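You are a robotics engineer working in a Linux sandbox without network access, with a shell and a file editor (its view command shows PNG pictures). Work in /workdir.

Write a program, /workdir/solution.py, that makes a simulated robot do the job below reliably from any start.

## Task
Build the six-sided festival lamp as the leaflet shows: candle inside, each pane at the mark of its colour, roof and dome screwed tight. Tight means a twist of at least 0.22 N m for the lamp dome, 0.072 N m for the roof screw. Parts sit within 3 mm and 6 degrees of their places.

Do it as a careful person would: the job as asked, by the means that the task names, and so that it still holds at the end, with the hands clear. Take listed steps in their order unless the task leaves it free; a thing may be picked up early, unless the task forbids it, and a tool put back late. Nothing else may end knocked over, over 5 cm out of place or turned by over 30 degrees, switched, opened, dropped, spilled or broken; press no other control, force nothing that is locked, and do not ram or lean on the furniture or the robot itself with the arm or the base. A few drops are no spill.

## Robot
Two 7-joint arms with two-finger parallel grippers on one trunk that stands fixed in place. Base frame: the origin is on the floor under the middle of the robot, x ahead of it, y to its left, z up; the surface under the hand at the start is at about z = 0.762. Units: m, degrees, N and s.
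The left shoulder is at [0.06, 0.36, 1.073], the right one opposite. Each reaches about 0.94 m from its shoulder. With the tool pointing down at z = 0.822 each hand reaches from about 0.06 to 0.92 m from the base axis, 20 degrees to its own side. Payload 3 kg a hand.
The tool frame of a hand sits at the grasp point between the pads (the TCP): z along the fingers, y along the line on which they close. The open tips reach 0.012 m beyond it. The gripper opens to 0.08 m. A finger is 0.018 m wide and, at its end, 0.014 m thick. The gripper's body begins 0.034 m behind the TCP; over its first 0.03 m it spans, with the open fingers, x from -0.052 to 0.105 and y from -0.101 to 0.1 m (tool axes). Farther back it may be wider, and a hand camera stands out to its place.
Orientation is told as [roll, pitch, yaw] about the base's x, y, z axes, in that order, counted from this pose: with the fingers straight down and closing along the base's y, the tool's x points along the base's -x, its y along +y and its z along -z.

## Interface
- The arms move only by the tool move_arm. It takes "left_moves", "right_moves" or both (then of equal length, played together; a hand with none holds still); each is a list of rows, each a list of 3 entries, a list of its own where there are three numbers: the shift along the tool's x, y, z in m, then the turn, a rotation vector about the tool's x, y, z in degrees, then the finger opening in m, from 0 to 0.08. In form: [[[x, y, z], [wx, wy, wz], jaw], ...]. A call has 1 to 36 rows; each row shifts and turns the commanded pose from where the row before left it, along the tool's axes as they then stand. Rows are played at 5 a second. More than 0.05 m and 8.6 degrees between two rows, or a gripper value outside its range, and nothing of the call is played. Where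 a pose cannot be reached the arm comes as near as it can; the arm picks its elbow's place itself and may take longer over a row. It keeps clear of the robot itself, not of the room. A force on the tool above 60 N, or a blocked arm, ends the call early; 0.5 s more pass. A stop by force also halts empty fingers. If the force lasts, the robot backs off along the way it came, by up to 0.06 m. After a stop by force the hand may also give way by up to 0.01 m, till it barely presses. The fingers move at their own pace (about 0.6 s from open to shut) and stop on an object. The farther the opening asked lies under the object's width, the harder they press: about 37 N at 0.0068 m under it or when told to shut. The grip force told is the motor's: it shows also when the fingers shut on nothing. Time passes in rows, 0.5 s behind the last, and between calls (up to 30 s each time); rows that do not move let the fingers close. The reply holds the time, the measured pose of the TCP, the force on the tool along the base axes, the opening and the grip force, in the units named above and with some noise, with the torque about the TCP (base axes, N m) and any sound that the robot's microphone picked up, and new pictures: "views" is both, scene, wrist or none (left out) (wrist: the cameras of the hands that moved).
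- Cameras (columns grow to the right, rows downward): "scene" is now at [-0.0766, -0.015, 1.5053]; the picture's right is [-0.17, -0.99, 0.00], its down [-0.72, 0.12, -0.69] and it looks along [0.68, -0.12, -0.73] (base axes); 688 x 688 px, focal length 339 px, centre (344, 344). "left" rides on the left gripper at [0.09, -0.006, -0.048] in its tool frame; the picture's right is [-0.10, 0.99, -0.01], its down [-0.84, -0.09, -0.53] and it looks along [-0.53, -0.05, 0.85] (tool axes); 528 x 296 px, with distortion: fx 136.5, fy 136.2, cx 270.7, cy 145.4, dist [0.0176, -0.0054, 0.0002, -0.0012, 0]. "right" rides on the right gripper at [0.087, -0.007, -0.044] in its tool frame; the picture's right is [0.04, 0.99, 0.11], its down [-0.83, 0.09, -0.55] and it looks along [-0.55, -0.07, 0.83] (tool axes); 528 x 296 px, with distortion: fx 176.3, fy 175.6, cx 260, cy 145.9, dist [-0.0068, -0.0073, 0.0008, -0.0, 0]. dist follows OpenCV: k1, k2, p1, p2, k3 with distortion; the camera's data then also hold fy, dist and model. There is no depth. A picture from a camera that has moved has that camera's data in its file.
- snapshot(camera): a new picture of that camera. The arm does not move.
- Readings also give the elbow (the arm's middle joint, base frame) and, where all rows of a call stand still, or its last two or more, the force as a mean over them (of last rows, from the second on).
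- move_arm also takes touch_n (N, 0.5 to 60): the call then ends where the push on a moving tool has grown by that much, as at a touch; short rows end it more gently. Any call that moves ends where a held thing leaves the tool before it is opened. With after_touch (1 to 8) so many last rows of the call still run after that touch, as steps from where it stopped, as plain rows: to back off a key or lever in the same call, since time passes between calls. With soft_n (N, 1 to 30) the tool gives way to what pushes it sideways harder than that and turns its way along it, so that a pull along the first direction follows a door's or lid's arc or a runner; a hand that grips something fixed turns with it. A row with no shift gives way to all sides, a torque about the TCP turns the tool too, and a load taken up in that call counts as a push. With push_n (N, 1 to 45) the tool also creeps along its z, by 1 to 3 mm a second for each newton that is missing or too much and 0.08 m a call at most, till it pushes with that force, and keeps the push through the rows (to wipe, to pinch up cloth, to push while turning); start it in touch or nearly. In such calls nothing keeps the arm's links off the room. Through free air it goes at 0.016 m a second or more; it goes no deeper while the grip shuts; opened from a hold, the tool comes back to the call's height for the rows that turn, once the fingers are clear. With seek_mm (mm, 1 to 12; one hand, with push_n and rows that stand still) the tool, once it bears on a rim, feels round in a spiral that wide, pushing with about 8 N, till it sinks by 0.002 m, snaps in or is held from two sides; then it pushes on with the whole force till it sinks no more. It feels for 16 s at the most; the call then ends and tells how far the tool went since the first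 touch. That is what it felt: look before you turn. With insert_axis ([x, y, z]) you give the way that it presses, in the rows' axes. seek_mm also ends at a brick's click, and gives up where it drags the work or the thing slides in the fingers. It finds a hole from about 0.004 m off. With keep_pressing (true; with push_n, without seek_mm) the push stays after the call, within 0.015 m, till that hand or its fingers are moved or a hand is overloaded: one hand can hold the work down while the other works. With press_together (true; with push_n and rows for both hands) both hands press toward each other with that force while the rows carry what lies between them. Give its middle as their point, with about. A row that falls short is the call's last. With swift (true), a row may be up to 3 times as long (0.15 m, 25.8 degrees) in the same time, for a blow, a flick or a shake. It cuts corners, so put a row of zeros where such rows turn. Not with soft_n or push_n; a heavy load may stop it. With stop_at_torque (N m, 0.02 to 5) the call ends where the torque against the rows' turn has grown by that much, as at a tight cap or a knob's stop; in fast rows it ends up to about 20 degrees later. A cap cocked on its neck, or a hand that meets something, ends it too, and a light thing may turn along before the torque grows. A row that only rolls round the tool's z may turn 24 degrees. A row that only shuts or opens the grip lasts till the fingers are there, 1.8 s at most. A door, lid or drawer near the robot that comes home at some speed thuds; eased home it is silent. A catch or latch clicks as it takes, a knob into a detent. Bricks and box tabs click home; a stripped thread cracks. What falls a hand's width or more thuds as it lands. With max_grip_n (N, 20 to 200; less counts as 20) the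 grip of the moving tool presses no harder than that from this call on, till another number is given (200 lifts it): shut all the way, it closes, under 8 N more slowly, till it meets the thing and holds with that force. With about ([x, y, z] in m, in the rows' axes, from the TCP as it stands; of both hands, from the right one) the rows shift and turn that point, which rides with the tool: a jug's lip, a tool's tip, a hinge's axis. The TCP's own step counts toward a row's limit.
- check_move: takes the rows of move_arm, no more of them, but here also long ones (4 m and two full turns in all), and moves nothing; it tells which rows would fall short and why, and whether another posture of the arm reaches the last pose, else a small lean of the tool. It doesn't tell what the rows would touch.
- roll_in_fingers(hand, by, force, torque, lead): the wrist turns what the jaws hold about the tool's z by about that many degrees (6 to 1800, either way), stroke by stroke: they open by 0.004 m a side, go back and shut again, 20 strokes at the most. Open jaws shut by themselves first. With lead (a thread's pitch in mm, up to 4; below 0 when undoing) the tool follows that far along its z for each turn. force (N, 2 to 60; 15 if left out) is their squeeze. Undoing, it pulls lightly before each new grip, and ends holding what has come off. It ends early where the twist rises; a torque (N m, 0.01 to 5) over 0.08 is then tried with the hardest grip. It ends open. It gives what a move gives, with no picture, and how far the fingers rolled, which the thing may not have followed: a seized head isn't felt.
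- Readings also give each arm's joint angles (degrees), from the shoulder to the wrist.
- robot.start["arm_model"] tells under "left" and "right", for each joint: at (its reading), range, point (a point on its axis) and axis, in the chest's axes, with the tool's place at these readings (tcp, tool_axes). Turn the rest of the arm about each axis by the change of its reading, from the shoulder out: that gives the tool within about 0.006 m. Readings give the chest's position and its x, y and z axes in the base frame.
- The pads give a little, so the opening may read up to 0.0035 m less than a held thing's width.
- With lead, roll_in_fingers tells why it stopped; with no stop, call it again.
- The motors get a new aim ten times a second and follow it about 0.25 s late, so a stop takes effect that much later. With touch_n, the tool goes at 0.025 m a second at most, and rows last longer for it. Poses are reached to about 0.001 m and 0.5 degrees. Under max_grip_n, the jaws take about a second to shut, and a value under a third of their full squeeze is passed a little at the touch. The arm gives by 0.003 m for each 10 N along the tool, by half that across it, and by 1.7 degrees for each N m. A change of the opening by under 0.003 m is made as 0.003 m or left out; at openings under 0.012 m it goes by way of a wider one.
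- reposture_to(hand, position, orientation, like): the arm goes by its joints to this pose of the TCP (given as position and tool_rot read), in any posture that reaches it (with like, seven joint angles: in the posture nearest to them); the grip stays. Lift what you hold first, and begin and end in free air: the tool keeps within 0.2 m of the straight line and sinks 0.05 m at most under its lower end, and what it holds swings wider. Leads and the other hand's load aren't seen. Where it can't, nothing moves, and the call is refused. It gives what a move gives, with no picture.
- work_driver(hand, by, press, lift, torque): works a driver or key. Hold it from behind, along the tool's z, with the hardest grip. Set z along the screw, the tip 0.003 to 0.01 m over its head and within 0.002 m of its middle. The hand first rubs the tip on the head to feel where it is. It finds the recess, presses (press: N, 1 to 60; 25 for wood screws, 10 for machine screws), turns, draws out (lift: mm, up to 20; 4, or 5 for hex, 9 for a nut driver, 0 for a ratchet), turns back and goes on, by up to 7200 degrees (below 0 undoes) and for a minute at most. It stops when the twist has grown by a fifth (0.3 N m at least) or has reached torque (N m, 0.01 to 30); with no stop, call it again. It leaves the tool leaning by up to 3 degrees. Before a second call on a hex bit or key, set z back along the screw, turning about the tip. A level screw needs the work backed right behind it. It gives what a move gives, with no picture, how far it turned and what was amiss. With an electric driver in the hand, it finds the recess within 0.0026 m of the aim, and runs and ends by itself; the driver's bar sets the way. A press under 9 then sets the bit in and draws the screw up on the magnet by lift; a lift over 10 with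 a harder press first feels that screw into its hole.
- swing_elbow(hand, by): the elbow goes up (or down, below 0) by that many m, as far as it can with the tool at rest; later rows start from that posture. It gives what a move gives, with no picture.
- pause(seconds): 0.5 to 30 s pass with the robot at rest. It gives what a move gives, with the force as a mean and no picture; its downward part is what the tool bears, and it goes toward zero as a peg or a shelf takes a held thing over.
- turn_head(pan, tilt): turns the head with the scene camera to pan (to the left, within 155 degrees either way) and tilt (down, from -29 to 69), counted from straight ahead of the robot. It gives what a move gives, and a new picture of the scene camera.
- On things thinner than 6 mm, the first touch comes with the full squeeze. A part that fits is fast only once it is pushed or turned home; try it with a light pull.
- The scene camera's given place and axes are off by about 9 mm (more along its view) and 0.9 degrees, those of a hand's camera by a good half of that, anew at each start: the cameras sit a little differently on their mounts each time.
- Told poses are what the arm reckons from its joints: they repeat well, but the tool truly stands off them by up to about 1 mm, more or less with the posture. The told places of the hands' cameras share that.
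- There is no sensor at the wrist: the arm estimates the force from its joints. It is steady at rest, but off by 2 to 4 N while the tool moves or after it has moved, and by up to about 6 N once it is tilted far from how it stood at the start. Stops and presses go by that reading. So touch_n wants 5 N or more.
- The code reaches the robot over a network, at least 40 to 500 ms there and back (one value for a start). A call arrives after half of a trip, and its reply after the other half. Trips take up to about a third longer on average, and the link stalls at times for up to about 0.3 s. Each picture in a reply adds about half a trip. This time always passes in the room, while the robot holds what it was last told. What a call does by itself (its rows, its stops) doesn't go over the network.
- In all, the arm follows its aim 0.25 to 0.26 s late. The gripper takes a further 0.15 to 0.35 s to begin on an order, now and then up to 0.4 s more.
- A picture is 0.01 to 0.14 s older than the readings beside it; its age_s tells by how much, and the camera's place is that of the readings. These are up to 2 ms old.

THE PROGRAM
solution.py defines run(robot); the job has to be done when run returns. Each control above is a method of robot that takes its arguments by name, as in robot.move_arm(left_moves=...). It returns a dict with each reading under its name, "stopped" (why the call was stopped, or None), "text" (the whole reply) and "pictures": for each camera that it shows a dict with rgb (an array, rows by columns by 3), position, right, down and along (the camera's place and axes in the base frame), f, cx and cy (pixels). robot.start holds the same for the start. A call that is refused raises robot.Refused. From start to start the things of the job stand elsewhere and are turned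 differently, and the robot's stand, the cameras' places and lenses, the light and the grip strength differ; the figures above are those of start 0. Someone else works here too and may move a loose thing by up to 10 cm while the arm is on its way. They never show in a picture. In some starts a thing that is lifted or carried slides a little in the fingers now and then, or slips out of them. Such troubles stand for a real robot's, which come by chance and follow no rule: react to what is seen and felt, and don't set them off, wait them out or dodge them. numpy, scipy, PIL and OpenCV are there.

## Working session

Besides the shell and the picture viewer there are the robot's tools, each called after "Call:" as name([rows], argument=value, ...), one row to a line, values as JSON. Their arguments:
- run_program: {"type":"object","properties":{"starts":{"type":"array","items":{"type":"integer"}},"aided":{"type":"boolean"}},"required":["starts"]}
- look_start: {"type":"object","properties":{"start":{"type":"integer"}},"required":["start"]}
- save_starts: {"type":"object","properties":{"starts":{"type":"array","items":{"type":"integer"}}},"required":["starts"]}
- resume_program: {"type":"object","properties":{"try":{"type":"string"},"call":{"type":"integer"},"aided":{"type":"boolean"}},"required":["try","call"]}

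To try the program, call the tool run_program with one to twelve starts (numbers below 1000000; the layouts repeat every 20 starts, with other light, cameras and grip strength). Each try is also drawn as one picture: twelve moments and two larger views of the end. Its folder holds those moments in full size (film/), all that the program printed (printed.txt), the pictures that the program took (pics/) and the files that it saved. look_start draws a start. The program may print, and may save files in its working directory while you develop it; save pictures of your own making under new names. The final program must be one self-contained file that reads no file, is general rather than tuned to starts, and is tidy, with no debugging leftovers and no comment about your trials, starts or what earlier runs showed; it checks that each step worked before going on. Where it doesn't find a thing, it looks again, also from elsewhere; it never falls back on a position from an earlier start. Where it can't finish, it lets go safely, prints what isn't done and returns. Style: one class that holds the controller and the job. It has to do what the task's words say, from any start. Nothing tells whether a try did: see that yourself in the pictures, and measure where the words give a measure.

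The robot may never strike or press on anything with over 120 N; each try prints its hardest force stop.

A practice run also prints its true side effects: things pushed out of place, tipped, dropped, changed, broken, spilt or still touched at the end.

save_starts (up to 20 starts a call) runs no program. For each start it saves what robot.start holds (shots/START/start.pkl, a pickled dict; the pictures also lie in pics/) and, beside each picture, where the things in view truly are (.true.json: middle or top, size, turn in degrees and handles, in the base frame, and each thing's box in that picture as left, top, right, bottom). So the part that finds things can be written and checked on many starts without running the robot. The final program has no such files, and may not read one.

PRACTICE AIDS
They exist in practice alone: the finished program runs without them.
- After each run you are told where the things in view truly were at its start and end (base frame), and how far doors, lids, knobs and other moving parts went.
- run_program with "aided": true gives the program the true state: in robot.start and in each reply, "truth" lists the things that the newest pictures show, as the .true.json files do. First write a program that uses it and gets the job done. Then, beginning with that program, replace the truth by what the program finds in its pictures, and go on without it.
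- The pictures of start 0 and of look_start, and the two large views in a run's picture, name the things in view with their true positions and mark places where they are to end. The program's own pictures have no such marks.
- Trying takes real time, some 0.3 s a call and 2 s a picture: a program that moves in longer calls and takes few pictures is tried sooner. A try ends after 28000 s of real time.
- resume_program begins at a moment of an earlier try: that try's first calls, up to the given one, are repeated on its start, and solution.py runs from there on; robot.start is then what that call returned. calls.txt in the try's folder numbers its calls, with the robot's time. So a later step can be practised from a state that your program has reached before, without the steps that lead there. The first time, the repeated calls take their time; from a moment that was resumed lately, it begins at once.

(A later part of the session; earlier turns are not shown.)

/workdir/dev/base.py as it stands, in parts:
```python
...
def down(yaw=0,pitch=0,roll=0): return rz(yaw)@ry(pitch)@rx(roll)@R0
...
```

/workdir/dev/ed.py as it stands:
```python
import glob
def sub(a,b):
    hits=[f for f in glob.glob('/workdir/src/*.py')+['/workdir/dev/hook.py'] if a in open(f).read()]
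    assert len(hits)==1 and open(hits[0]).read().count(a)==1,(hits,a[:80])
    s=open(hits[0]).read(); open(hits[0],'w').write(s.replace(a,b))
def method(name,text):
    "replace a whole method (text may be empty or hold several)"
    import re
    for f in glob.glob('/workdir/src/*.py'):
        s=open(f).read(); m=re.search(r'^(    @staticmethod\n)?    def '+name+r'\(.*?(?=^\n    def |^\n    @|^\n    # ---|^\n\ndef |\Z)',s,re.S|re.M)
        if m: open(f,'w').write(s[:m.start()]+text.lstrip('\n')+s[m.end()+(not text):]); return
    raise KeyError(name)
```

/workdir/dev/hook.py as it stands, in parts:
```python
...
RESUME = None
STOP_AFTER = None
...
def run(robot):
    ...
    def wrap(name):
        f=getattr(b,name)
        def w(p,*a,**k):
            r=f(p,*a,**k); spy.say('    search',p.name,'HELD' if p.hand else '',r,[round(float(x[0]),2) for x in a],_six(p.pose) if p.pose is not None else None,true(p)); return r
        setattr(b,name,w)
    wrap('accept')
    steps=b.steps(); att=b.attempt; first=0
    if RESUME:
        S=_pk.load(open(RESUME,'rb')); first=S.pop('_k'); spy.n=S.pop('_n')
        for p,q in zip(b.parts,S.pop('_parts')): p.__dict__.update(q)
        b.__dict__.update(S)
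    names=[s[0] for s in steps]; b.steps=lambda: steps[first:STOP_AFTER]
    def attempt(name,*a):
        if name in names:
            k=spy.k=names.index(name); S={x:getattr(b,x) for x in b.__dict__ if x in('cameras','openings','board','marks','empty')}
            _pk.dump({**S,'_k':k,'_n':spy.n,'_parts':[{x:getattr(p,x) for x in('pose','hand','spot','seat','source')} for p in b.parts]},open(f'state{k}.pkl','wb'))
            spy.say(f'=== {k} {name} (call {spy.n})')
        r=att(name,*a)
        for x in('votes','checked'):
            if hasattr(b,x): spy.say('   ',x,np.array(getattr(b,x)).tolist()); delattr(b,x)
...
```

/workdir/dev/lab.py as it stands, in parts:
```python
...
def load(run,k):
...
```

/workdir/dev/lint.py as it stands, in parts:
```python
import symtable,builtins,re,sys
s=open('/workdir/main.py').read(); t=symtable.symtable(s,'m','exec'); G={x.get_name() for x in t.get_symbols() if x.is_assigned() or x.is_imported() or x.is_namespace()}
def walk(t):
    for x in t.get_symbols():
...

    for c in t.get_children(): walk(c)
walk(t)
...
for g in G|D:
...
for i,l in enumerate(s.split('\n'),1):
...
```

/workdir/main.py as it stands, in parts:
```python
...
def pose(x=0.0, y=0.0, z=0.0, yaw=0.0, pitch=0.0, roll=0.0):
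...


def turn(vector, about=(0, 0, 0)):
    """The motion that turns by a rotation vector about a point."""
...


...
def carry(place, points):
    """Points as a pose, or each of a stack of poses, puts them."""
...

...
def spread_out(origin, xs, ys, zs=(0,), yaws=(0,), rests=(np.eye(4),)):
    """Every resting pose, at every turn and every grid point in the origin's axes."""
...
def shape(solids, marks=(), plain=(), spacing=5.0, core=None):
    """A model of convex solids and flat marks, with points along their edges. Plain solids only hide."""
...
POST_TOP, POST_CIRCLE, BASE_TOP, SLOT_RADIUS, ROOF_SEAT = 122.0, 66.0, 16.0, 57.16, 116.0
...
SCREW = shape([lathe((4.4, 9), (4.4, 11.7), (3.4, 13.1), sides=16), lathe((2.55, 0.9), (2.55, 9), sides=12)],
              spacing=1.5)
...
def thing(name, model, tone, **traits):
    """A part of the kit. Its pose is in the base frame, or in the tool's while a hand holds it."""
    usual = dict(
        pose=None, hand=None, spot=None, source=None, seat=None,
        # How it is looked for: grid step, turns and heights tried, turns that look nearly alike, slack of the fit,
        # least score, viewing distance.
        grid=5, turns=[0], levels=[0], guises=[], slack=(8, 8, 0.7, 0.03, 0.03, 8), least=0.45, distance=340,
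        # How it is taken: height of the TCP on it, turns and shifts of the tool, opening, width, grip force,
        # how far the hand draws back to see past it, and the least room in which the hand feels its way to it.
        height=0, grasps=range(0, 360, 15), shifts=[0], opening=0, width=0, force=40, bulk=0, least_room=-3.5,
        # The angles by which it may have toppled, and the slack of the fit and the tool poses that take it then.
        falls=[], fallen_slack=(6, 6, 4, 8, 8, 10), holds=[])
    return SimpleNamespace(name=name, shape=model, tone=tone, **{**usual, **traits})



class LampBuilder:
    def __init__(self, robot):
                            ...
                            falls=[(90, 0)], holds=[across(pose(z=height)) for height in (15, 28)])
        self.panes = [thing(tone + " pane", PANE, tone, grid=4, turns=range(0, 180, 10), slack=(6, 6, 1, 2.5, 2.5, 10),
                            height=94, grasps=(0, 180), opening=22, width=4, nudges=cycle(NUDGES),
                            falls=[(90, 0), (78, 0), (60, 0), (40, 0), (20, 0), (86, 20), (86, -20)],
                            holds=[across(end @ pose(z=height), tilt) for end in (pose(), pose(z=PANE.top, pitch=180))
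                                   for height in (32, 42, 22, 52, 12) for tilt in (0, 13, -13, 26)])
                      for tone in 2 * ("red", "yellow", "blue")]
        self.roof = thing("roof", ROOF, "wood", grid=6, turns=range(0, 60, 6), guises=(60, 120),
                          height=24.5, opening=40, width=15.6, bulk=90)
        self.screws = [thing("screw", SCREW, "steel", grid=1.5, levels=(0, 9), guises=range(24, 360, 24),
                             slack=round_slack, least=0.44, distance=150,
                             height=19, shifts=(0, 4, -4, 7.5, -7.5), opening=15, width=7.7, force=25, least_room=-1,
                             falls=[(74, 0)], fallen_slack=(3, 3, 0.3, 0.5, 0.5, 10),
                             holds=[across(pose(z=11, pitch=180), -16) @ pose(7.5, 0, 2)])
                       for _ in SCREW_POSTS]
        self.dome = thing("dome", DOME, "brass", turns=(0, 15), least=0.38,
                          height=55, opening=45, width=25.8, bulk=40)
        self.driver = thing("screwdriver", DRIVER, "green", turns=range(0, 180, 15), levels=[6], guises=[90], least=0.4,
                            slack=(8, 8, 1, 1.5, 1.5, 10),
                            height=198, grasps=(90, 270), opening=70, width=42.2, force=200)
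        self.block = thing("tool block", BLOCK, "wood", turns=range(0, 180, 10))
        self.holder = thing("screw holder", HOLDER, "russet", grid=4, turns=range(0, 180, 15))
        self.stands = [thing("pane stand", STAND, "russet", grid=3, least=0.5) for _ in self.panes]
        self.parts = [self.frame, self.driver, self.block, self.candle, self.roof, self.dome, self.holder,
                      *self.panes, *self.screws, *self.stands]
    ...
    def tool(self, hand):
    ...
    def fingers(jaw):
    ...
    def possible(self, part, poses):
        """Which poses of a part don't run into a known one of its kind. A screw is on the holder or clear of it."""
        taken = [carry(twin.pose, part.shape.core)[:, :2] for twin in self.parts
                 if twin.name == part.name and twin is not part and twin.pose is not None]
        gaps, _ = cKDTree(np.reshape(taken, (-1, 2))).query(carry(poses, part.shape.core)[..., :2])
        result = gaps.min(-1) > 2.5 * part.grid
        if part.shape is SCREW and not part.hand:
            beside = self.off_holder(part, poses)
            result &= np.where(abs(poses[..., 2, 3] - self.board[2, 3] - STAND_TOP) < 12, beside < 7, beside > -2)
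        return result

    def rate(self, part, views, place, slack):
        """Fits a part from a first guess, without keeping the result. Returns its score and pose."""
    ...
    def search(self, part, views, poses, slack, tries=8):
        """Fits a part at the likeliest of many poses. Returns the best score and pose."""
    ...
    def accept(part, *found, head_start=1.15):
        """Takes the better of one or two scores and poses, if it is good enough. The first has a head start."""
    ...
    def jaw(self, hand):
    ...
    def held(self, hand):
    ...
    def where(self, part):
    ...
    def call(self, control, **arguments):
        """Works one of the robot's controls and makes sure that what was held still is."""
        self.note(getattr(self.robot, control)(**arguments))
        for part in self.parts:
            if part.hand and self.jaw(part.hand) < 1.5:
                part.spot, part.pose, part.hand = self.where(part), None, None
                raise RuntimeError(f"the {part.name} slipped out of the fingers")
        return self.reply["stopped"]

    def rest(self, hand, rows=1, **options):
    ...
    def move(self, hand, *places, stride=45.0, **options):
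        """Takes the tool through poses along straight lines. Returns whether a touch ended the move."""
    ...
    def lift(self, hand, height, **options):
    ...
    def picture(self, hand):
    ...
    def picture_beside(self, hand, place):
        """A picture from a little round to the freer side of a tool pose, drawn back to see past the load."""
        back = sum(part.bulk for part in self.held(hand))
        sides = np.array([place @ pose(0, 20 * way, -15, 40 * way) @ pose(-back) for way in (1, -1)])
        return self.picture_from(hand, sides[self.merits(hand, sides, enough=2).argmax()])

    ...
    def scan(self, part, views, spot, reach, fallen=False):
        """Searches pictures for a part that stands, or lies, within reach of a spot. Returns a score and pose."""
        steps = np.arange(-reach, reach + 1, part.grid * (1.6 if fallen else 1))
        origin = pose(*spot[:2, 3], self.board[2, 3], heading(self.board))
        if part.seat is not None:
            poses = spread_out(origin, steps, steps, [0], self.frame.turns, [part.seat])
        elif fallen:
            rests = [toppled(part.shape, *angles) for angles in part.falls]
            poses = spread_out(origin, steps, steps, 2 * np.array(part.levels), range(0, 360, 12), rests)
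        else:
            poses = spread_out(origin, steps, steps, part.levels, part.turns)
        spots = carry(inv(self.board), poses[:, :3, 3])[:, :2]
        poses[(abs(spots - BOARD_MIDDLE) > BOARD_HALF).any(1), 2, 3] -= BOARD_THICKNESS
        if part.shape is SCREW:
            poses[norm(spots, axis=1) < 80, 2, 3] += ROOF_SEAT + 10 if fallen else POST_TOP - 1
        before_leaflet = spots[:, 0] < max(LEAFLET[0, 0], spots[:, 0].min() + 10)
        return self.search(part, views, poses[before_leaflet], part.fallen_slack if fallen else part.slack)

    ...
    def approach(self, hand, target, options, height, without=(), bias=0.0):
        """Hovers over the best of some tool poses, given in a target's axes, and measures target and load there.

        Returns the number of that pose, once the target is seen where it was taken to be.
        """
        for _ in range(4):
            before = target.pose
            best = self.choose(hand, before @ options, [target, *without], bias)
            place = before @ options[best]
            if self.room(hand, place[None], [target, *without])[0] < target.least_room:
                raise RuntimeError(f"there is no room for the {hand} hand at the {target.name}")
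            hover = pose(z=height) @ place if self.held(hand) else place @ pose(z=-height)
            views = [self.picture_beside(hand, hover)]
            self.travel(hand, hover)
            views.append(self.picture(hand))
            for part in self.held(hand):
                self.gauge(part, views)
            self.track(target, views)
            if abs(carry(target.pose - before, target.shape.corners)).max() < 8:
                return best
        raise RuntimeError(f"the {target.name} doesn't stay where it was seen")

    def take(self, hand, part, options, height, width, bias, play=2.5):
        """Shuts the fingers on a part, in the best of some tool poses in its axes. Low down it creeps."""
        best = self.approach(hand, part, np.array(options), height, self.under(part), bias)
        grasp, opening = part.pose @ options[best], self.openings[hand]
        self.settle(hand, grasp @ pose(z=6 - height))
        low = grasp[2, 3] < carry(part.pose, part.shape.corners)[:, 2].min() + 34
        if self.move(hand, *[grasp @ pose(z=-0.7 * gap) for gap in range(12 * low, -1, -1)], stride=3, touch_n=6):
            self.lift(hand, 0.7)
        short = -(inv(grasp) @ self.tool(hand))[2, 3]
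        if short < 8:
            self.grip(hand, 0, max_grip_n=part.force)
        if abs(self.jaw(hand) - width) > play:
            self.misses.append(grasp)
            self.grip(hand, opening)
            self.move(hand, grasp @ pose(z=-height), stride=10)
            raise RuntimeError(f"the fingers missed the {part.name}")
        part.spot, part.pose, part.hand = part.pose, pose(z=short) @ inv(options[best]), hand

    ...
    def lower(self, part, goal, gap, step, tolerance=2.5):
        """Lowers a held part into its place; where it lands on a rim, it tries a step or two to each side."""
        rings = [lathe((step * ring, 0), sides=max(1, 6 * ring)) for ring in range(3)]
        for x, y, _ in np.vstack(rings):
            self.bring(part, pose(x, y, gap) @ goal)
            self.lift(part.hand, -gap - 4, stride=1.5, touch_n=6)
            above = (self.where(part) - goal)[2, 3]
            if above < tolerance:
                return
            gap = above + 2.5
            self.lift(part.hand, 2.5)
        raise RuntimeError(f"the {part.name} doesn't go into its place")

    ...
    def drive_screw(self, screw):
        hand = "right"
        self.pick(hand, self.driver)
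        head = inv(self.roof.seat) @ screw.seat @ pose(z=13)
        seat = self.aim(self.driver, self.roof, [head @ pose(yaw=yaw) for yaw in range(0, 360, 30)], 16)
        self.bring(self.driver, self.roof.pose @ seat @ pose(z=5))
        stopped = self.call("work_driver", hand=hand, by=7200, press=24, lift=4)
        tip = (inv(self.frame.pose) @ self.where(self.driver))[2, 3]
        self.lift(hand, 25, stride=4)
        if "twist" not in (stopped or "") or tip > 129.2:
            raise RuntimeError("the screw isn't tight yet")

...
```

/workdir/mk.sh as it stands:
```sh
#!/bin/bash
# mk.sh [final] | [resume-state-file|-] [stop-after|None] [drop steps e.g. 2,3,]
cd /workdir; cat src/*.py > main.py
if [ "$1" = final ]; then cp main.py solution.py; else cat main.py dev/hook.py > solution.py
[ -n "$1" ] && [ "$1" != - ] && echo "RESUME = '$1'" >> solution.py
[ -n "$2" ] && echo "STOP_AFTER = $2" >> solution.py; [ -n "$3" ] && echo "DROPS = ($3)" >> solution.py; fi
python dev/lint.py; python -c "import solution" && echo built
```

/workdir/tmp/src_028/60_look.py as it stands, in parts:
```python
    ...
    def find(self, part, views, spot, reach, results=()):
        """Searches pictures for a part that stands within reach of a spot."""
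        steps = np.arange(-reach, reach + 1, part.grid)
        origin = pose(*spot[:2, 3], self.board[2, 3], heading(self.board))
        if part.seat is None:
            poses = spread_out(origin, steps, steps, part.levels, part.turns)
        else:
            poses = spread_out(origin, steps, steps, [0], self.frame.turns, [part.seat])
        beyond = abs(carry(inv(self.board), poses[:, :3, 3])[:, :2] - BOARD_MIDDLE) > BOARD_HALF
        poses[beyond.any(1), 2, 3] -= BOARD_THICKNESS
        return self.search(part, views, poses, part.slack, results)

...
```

```bash
cd /workdir/dev && grep -h -A3 "left the tool" ../runs/0[456]*/log.txt | grep -E "^[0-9]+ t" | sed -E 's/^([0-9]+) .* (w[0-9.]+) (.*)/\2 \3/; s/heard.*left the tool.*/LEFT/; s/stopped.*left the tool.*/LEFT/' | tr '\n' ' ' | sed 's/  */ /g' | cut -c1-1200; cat > e.py <<'E'
from ed import *
sub('''        """A picture from a little round to the freer side of a tool pose, drawn back to see past the load."""
        back = sum(part.bulk for part in self.held(hand))
        sides = np.array([place @ pose(0, 20 * way, -15, 40 * way) @ pose(-back) for way in (1, -1)])
''','''        """A picture from a little round to the freer side of a tool pose, drawn away to see past the load."""
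        bulk = sum(part.bulk for part in self.held(hand))
        sides = np.array([place @ pose(0, 20 * way, -15, 40 * way) @ pose(-bulk, 2 * bulk * way) for way in (1, -1)])
''')
sub('bulk=90)','bulk=45, perches=[ROOF_SEAT])')
sub('bulk=40)','bulk=20, perches=[ROOF_SEAT + 15])')
sub('''slack=round_slack, least=0.44, distance=150,''','''perches=(POST_TOP - 1, ROOF_SEAT + 10), slack=round_slack, least=0.44, distance=150,''')
sub('''        # How it is looked for: grid step, turns and heights tried, turns that look nearly alike, slack of the fit,
        # least score, viewing distance.
        grid=5, turns=[0], levels=[0], guises=[], slack=(8, 8, 0.7, 0.03, 0.03, 8), least=0.45, distance=340,
''','''        # How it is looked for: grid step, turns and heights tried, how much higher it would stand and lie on the lamp,
        # turns that look nearly alike, slack of the fit, least score, viewing distance.
        grid=5, turns=[0], levels=[0], perches=(BASE_TOP, BASE_TOP),
        guises=[], slack=(8, 8, 0.7, 0.03, 0.03, 8), least=0.45, distance=340,
''')
sub('# how far the hand draws back to see past it','# how far the hand draws away to see past it')
sub('''        if part.shape is SCREW:
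            poses[norm(spots, axis=1) < 80, 2, 3] += ROOF_SEAT + 10 if fallen else POST_TOP - 1
''','''        if part.seat is None:
            poses[norm(spots, axis=1) < 80, 2, 3] += part.perches[int(fallen)]
''')
method('gauge','''
    def in_fingers(self, part, views):
        """The score and pose of a held part: as it was taken to be, or slid down and turned between the pads."""
        pivot = 0, 0, np.clip(carry(part.pose, part.shape.corners)[:, 2].min(), 0, 10)
        slides = spread_out(pose(), [0], [0], part.grid * np.arange(-2, 9) / 2,
                            rests=[turn((0, tilt, 0), pivot) for tilt in range(-24, 25, 2)])
        # A thin part is seen end-on, so its distance from the camera is best left as it was taken.
        slack = 0.1 if self.jaw(part.hand) < 10 else 1.5, 0.4, 1.5, 0.4, 1, 1.5
        stayed, slid = self.rate(part, views, part.pose, slack), self.search(part, views, slides @ part.pose, slack, 3)
        return slid if slid[0] > stayed[0] * (1.35 if part.shape is SCREW else 1.15) else stayed

    def notice_slide(self, part, view):
        """Corrects a held part's pose if a picture shows that it has slid down."""
        score, place = self.in_fingers(part, [view])
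        if (place - part.pose)[2, 3] > 2:
            self.accept(part, (score, place))

    def gauge(self, part, views):
        """Measures how a part sits in the fingers. It may have slid even between the pictures."""
        self.accept(part, self.in_fingers(part, views))
        self.notice_slide(part, views[-1])
''')
sub('''        """Lowers a held part into its place; where it lands on a rim, it tries a step or two to each side."""
''','''        """Lowers a held part into its place. Where it lands early and hasn't slid, it tries steps to each side."""
''')
sub('''            above = (self.where(part) - goal)[2, 3]
            if above < tolerance:
''','''            if (self.where(part) - goal)[2, 3] > tolerance and x == y == 0:
                self.notice_slide(part, self.picture(part.hand))
            above = (self.where(part) - goal)[2, 3]
            if above < tolerance:
''')
sub('''        if self.move(hand, *[grasp @ pose(z=-0.7 * gap) for gap in range(12 * low, -1, -1)], stride=3, touch_n=6):
            self.lift(hand, 0.7)
        short = -(inv(grasp) @ self.tool(hand))[2, 3]
        if short < 8:
''','''        if self.move(hand, *[grasp @ pose(z=-0.7 * gap) for gap in range(12 * low, -1, -1)], stride=3, touch_n=6):
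            self.lift(hand, 0.7)
        elif short() > 0.8:
            self.lift(hand, 0.7 + short())
        if short() < 8:
''')
sub('''        """Shuts the fingers on a part, in the best of some tool poses in its axes. Low down it creeps."""
''','''        """Shuts the fingers on a part, in the best of some tool poses in its axes.

        Low down it creeps, and it eases off what it has come down on.
        """
        def short():
            return -(inv(grasp) @ self.tool(hand))[2, 3]

''')
sub('pose(z=short) @ inv(options[best]), hand','pose(z=short()) @ inv(options[best]), hand')
sub('''        for part in self.parts:
            if part.hand and self.jaw(part.hand) < 1.5:
''','''        stopped = self.reply["stopped"] or ""
        for part in self.parts:
            if part.hand and (self.jaw(part.hand) < 1.5 or "left the tool" in stopped):
''')
sub('''        return self.reply["stopped"]
''','''        return stopped
''')
sub('''"twist" not in (stopped or "")''','''"twist" not in stopped''')
sub('''        """Which poses of a part don't run into a known one of its kind. A screw is on the holder or clear of it."""
''','''        """Which poses of a part don't run into a known one of its kind.

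        A screw is on the holder or clear of it, and isn't the stud in the middle of the roof.
        """
''')
sub('''beside < 7, beside > -2)
''','''beside < 7, beside > -2)
            result &= norm((poses - self.board)[..., :2, 3], axis=-1) > 18
''')
sub('''[0] < target.least_room:
''','''[0] < target.least_room:
                if not self.held(hand):
                    target.pose = None
''')
E
python e.py && cd .. && ./mk.sh; grep -h "take>grip\|take_by_top>take \|take_fallen>take " runs/064_start14[03]/log.txt | grep -v screw | sed -E 's/^([0-9]+) t[0-9]+ . [a-z_>]* \[[^,]*, [^,]*, ([0-9.]*)\].*/\2/' | tr '\n' ' '
```

```text
w9.3 LEFT w0.0 w0.0 w0.0 LEFT w0.0 w0.0 PIC w33.5 LEFT w0.0 w0.0 w26.0 LEFT w0.0 w0.0 w29.2 LEFT w0.0 w0.0 w0.0 LEFT w0.0 w0.0 PIC w0.0 LEFT w0.0 w0.0 PIC w0.0 LEFT w0.0 w0.0 PIC w0.0 LEFT w0.0 w0.0 PIC w0.0 LEFT w0.0 w0.0 PIC w0.0 LEFT w0.0 w0.0 PIC w8.9 LEFT w0.0 w0.0 w0.3 LEFT w0.3 w0.3 PIC w0.0 LEFT w0.0 w0.0 PIC w0.0 LEFT w0.0 w0.0 PIC 
built
846.6 846.6 866.0 866.1 866.9 867.3 866.8 866.8 867.0 867.2 866.9 867.0 867.2 867.3 797.1 797.0 803.5 803.7 976.7 827.2 827.3 879.6 879.6 899.5 899.6 899.2 899.4 899.6 899.8 899.5 899.4 899.9 899.9 899.0 899.1 830.7 830.7 836.4 836.8 1009.8 860.2 860.1 861.4 861.5 
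```

```bash
cd /workdir && python - <<'E'
import glob,re,collections,numpy as np
C=collections.defaultdict(list); H={'pane':94,'roof':24.5,'screw':19,'dome':55,'screwdriver':198}
for d in sorted(glob.glob('runs/0*')):
    if int(d[5:8]) not in (52,57,64): continue
    for l in open(d+'/log.txt'):
        m=re.search(r'search (?:\w+ )?(\w+)  True \[[^\]]*\] \[([^\]]*)\]',l)
        if m: name=m[1]; x=[float(v) for v in m[2].split(',')]
        m=re.search(r'take_by_top>take \[([^\]]*)\]',l)
        if m and name in H and 'stopped' not in l and abs(x[3])+abs(x[4])<3:
            s=float(m[1].split(',')[2])-x[2]-H[name]
            if s<8: C[name].append(s)
for k,v in C.items(): print(k,len(v),np.percentile(v,[0,10,50,90,97,100]).round(1))
print(np.sort(C['screw']).round(1))
E
grep "^===" runs/064_start145/log.txt runs/064_start185/log.txt runs/064_start144/log.txt | grep -E "=== (1|9|10) "
```

```text
pane 206 [-1.6 -0.8 -0.1  0.6  0.8  1.4]
roof 34 [-0.9 -0.6  0.   0.7  0.9  0.9]
screwdriver 31 [-0.8 -0.2  0.2  0.5  0.6  0.7]
dome 31 [-1.  -0.6  0.   0.5  0.8  1. ]
screw 24 [-0.6 -0.3  0.7  1.8  1.8  1.9]
[-0.6 -0.4 -0.4 -0.2 -0.1  0.   0.2  0.3  0.3  0.4  0.6  0.7  0.7  0.8
  1.   1.4  1.4  1.6  1.6  1.7  1.7  1.8  1.8  1.9]
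runs/064_start145/log.txt:=== 1 the candle (call 32)
runs/064_start145/log.txt:=== 9 the roof (call 240)
runs/064_start145/log.txt:=== 10 starting screw 1 (call 262)
runs/064_start185/log.txt:=== 1 the candle (call 32)
runs/064_start185/log.txt:=== 9 the roof (call 346)
runs/064_start185/log.txt:=== 10 starting screw 1 (call 369)
runs/064_start144/log.txt:=== 1 the candle (call 32)
runs/064_start144/log.txt:=== 9 the roof (call 245)
runs/064_start144/log.txt:=== 10 starting screw 1 (call 350)
```

```bash
cd /workdir/dev && cat > e.py <<'E'
from ed import *
sub('elif short() > 0.8:','elif low and short() > 1.1:')
sub('''        S=_pk.load(open(RESUME,'rb')); first''','''        def gap(f):
            r=_pk.load(open(f.rsplit('/',1)[0]+'/rec.pkl','rb'))[_pk.load(open(f,'rb'))['_n']][2]
            return norm(np.subtract(r['right_position'],robot.start['right_position']))
        S=_pk.load(open(min(RESUME.split(','),key=gap) if ',' in RESUME else RESUME,'rb')); first''')
sub("steps[first:STOP_AFTER]","steps[first:first-STOP_AFTER if STOP_AFTER and STOP_AFTER<0 else STOP_AFTER]")
E
python e.py; cd ..; R=/workdir/runs; ./mk.sh $R/064_start152/state9.pkl,$R/064_start144/state9.pkl,$R/064_start145/state10.pkl,$R/064_start185/state1.pkl -1
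```

```text
built
```

Call:
resume_program(try="064_start185", call=32)

```text
start 185: the program ran to its end; ended at 146 s after 31 calls; force stops 0; side effects: none; picture: runs/065_start185/film.png
truly, at the start (base frame, m): yellow mosaic pane middle [0.52, 0.244, 0.841], turned 152.0 degrees; red mosaic pane middle [0.375, 0.226, 0.841], turned -177.0 degrees; blue mosaic pane middle [0.349, 0.116, 0.841], turned 108.0 degrees; yellow mosaic pane middle [0.434, 0.216, 0.841], turned 39.0 degrees; red mosaic pane middle [0.432, 0.108, 0.841], turned -1.0 degrees; blue mosaic pane middle [0.531, 0.126, 0.841], turned 96.0 degrees; battery candle middle [0.465, -0.174, 0.837], turned -39.0 degrees; lamp roof middle [0.424, -0.358, 0.807], turned 75.0 degrees; roof screw middle [0.354, -0.198, 0.804], turned 113.0 degrees; roof screw middle [0.356, -0.228, 0.804], turned -86.0 degrees; lamp dome middle [0.569, -0.227, 0.824], turned -16.0 degrees; electric cross screwdriver middle [0.576, -0.39, 0.948], turned -86.0 degrees; way bar (green end pushed in: it drives in; red: o middle [0.571, -0.39, 0.897], slid to 0.005 (shut -0.005, open 0.005); tool block middle [0.577, -0.389, 0.824], turned -86.0 degrees; lamp frame middle [0.489, -0.059, 0.85], turned -86.0 degrees; festival lamp leaflet middle [0.791, -0.016, 0.918], turned -91.0 degrees
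truly, at the end (base frame, m): yellow mosaic pane middle [0.52, 0.244, 0.841], turned 152.0 degrees; red mosaic pane middle [0.375, 0.226, 0.841], turned -177.0 degrees; blue mosaic pane middle [0.349, 0.116, 0.841], turned 108.0 degrees; yellow mosaic pane middle [0.434, 0.216, 0.841], turned 39.0 degrees; red mosaic pane middle [0.432, 0.108, 0.841], turned -1.0 degrees; blue mosaic pane middle [0.531, 0.126, 0.841], turned 96.0 degrees; battery candle middle [0.489, -0.058, 0.853], turned -38.0 degrees; lamp roof middle [0.424, -0.358, 0.807], turned 75.0 degrees; roof screw middle [0.354, -0.198, 0.804], turned 113.0 degrees; lamp dome middle [0.569, -0.227, 0.824], turned -16.0 degrees; electric cross screwdriver middle [0.576, -0.39, 0.948], turned -86.0 degrees; way bar (green end pushed in: it drives in; red: o middle [0.571, -0.39, 0.897], slid to 0.005 (shut -0.005, open 0.005); tool block middle [0.577, -0.389, 0.824], turned -86.0 degrees
truly, parts that move: way bar (green end pushed in: it drives in; red: o slides from -5 (shut) to 5 (open) mm: 5 at the start, 5 to 5 on the way, 5 at the end
[63] The lamp is built.
[63] sim 146s real 58s
```

Call:
resume_program(try="064_start152", call=241)

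```text
start 152: the program ran to its end; ended at 494 s after 24 calls; force stops 0; side effects: none; picture: runs/066_start152/film.png
truly, at the start (base frame, m): red mosaic pane middle [0.519, 0.252, 0.843], turned -96.0 degrees; blue mosaic pane middle [0.626, 0.245, 0.843], turned -94.0 degrees; yellow mosaic pane middle [0.437, 0.139, 0.843], turned -179.0 degrees; red mosaic pane middle [0.596, 0.123, 0.843], turned -178.0 degrees; blue mosaic pane middle [0.527, 0.132, 0.843], turned -94.0 degrees; yellow mosaic pane middle [0.459, 0.251, 0.843], turned 159.0 degrees; battery candle middle [0.41, -0.219, 0.839], turned -40.0 degrees; lamp roof middle [0.397, -0.339, 0.81], turned -168.0 degrees; lamp dome middle [0.611, -0.237, 0.826], turned -77.0 degrees; electric cross screwdriver middle [0.577, -0.336, 0.95], turned -94.0 degrees; way bar (green end pushed in: it drives in; red: o middle [0.57, -0.336, 0.9], slid to 0.005 (shut -0.005, open 0.005); electric cross screwdriver shaft middle [0.574, -0.338, 0.846], turned to 0.1 degrees (shut 0.0, open 360.0); tool block middle [0.574, -0.338, 0.826], turned -94.0 degrees; festival lamp leaflet middle [0.825, -0.133, 0.922], turned -91.0 degrees; lamp frame middle [0.534, -0.031, 0.852], turned -94.0 degrees; lamp board middle [0.514, -0.037, 0.795], turned -94.0 degrees
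truly, at the end (base frame, m): red mosaic pane middle [0.477, -0.027, 0.859], turned -94.0 degrees; blue mosaic pane middle [0.566, 0.016, 0.859], turned -34.0 degrees; yellow mosaic pane middle [0.56, -0.082, 0.859], turned -154.0 degrees; red mosaic pane middle [0.592, -0.035, 0.859], turned -95.0 degrees; blue mosaic pane middle [0.503, -0.079, 0.859], turned -34.0 degrees; yellow mosaic pane middle [0.51, 0.02, 0.859], turned -154.0 degrees; battery candle middle [0.534, -0.032, 0.855], turned -40.0 degrees; lamp roof middle [0.535, -0.031, 0.926], turned 86.0 degrees; lamp dome middle [0.611, -0.237, 0.826], turned -77.0 degrees; electric cross screwdriver middle [0.577, -0.335, 0.95], turned -94.0 degrees; way bar (green end pushed in: it drives in; red: o middle [0.571, -0.336, 0.9], slid to 0.005 (shut -0.005, open 0.005)
truly, parts that move: way bar (green end pushed in: it drives in; red: o slides from -5 (shut) to 5 (open) mm: 5 at the start, 5 to 5 on the way, 5 at the end; electric cross screwdriver shaft turns from 0 (shut) to 360 (open) degrees: 0.1 at the start, 0.1 to 0.1 on the way, 0.1 at the end
[265] The lamp is built.
[265] sim 494s real 37s
```

Call:
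resume_program(try="064_start144", call=245)

```text
start 144: the program ran to its end; ended at 477 s after 25 calls; force stops 0; side effects: none; picture: runs/067_start144/film.png
truly, at the start (base frame, m): blue mosaic pane middle [0.586, 0.159, 0.843], turned 144.0 degrees; red mosaic pane middle [0.384, 0.167, 0.843], turned -94.0 degrees; yellow mosaic pane middle [0.471, 0.061, 0.843], turned -78.0 degrees; blue mosaic pane middle [0.401, 0.048, 0.843], turned -156.0 degrees; red mosaic pane middle [0.491, 0.164, 0.843], turned -10.0 degrees; yellow mosaic pane middle [0.581, 0.04, 0.843], turned -31.0 degrees; battery candle middle [0.451, -0.268, 0.839], turned 19.0 degrees; lamp roof middle [0.39, -0.375, 0.81], turned 60.0 degrees; roof screw middle [0.352, -0.25, 0.807], turned -93.0 degrees; roof screw middle [0.35, -0.28, 0.807], turned -170.0 degrees; lamp dome middle [0.606, -0.35, 0.826], turned 10.0 degrees; electric cross screwdriver middle [0.55, -0.465, 0.95], turned -93.0 degrees; way bar (green end pushed in: it drives in; red: o middle [0.546, -0.465, 0.9], slid to 0.005 (shut -0.005, open 0.005); electric cross screwdriver shaft middle [0.551, -0.465, 0.846], turned to -0.0 degrees (shut 0.0, open 360.0); tool block middle [0.552, -0.465, 0.826], turned -93.0 degrees; festival lamp leaflet middle [0.809, -0.068, 0.923], turned -86.0 degrees
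truly, at the end (base frame, m): blue mosaic pane middle [0.56, -0.131, 0.859], turned 87.0 degrees; red mosaic pane middle [0.472, -0.176, 0.859], turned -33.0 degrees; yellow mosaic pane middle [0.529, -0.179, 0.859], turned -153.0 degrees; blue mosaic pane middle [0.445, -0.125, 0.859], turned 87.0 degrees; red mosaic pane middle [0.533, -0.078, 0.859], turned 147.0 degrees; yellow mosaic pane middle [0.476, -0.077, 0.859], turned -153.0 degrees; battery candle middle [0.503, -0.128, 0.855], turned 19.0 degrees; lamp roof middle [0.503, -0.127, 0.926], turned 88.0 degrees; lamp dome middle [0.606, -0.35, 0.826], turned 10.0 degrees; electric cross screwdriver middle [0.55, -0.466, 0.95], turned -93.0 degrees; way bar (green end pushed in: it drives in; red: o middle [0.546, -0.465, 0.9], slid to 0.005 (shut -0.005, open 0.005); electric cross screwdriver shaft middle [0.551, -0.465, 0.846], turned to -0.0 degrees (shut 0.0, open 360.0); tool block middle [0.552, -0.465, 0.826], turned -93.0 degrees
truly, parts that move: way bar (green end pushed in: it drives in; red: o slides from -5 (shut) to 5 (open) mm: 5 at the start, 5 to 5 on the way, 5 at the end; electric cross screwdriver shaft turns from 0 (shut) to 360 (open) degrees: -0 at the start, -0 to -0 on the way, -0 at the end
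[270] The lamp is built.
[270] sim 477s real 42s
```

Call:
resume_program(try="064_start145", call=262)

```text
start 145: the program ran to its end; ended at 630 s after 43 calls; force stops 0; side effects: none; picture: runs/068_start145/film.png
truly, at the start (base frame, m): yellow mosaic pane middle [0.52, 0.245, 0.841], turned 152.0 degrees; red mosaic pane middle [0.375, 0.226, 0.841], turned -177.0 degrees; blue mosaic pane middle [0.349, 0.117, 0.841], turned 108.0 degrees; yellow mosaic pane middle [0.434, 0.216, 0.841], turned 39.0 degrees; red mosaic pane middle [0.432, 0.108, 0.841], turned -1.0 degrees; blue mosaic pane middle [0.531, 0.127, 0.841], turned 96.0 degrees; battery candle middle [0.465, -0.174, 0.837], turned -39.0 degrees; lamp roof middle [0.424, -0.357, 0.807], turned 75.0 degrees; lamp dome middle [0.569, -0.227, 0.824], turned -16.0 degrees; electric cross screwdriver middle [0.576, -0.389, 0.948], turned -86.0 degrees; way bar (green end pushed in: it drives in; red: o middle [0.571, -0.389, 0.897], slid to 0.005 (shut -0.005, open 0.005); electric cross screwdriver shaft middle [0.577, -0.389, 0.844], turned to -0.0 degrees (shut 0.0, open 360.0); tool block middle [0.577, -0.389, 0.824], turned -86.0 degrees; lamp frame middle [0.489, -0.059, 0.85], turned -86.0 degrees; festival lamp leaflet middle [0.791, -0.016, 0.918], turned -91.0 degrees; lamp board middle [0.47, -0.06, 0.793], turned -86.0 degrees
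truly, at the end (base frame, m): yellow mosaic pane middle [0.433, -0.064, 0.857], turned 94.0 degrees; red mosaic pane middle [0.514, -0.007, 0.857], turned 154.0 degrees; blue mosaic pane middle [0.521, -0.106, 0.857], turned 34.0 degrees; yellow mosaic pane middle [0.547, -0.055, 0.857], turned 94.0 degrees; red mosaic pane middle [0.466, -0.111, 0.857], turned 154.0 degrees; blue mosaic pane middle [0.457, -0.011, 0.857], turned 34.0 degrees; battery candle middle [0.49, -0.058, 0.853], turned -39.0 degrees; lamp roof middle [0.49, -0.058, 0.923], turned 94.0 degrees; roof screw middle [0.354, -0.198, 0.804], turned 113.0 degrees; lamp dome middle [0.569, -0.227, 0.824], turned -16.0 degrees; electric cross screwdriver middle [0.576, -0.39, 0.948], turned -86.0 degrees; way bar (green end pushed in: it drives in; red: o middle [0.571, -0.39, 0.897], slid to 0.005 (shut -0.005, open 0.005); electric cross screwdriver shaft middle [0.577, -0.389, 0.844], turned to -0.0 degrees (shut 0.0, open 360.0); tool block middle [0.577, -0.389, 0.824], turned -86.0 degrees
truly, parts that move: way bar (green end pushed in: it drives in; red: o slides from -5 (shut) to 5 (open) mm: 5 at the start, 5 to 5 on the way, 5 at the end; electric cross screwdriver shaft turns from 0 (shut) to 360 (open) degrees: -0 at the start, -0 to -0 on the way, -0 at the end
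[305] The lamp is built.
[305] sim 630s real 151s
```

```bash
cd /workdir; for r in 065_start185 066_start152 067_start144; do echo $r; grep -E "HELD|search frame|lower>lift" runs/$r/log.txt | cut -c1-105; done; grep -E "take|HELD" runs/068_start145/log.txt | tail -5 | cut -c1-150
```

```text
065_start185
    search candle HELD True [0.57] [-2.4, 0.2, 74.3, -179.8, -0.1, -119.7] 
    search frame  True [0.86, 0.75] [489.9, -59.0, 788.9, -0.0, -0.0, 3.8] 
55 t129 r fit_candle>lower>lift>lift [488.7, -61.7, 883.1] [0.1, 0.0, 64.3] F [1.1, -3.3, 2.2] Mz -0.03 w
    search candle HELD True [0.73] [-2.8, 0.2, 77.7, -179.5, 0.1, -119.5] 
066_start152
    search roof HELD False [0.41] [0.0, 0.0, 24.8, 180.0, 0.0, 165.0] 
    search roof HELD True [0.72] [0.4, 0.1, 36.5, 180.0, -0.3, 165.2] 
    search frame  True [0.85, 0.13] [535.0, -30.8, 791.2, 0.0, 0.0, -4.3] 
260 t484 r fit_roof>lower>lift>lift [535.4, -31.1, 943.8] [-0.1, -0.1, -18.9] F [-2.4, 1.7, -0.6] Mz 0.13
067_start144
    search roof HELD True [0.54] [-0.4, 0.1, 33.7, 178.5, 0.0, 105.0] 
    search frame  True [0.88, 0.77] [502.4, -128.3, 791.6, -0.1, 0.1, -2.6] 
262 t464 r fit_roof>lower>lift>lift [503.0, -127.3, 951.6] [0.4, 1.3, 102.6] F [2.0, 0.7, -0.6] Mz 0.05 w
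    search roof HELD True [0.81] [-0.6, -0.2, 44.2, 178.6, -0.3, 104.9] 
283 t564 r pick>take_by_top>take>settle [355.9, -227.6, 829.4] [0.2, 0.0, 75.9] F [0.9, -0.6, -0.4] Mz 0.07 w15.4  
284 t568 r stand_screw>pick>take_by_top>take [355.3, -228.6, 819.2] [-0.3, 0.0, 75.4] F [1.4, -0.1, -0.1] Mz 0.1 w15.4  stopped in row 14 (right hand)
285 t569 r take_by_top>take>lift>lift [355.3, -228.6, 819.3] [-0.4, -0.1, 75.4] F [1.4, 0.0, 0.0] Mz 0.1 w15.4  
286 t570 r pick>take_by_top>take>grip [355.3, -228.6, 819.3] [-0.3, -0.1, 75.4] F [1.4, 0.1, -0.1] Mz 0.1 w7.8  
    search screw HELD True [0.58] [0.0, -0.1, 21.4, 179.9, 0.1, -60.0] 
```

```bash
cd /workdir && ./mk.sh && rm -rf tmp/src_069 && cp -r src tmp/src_069; df -h /workdir | tail -1
```

```text
built
/dev/vda        252G  4.5G   77G   6% /
```

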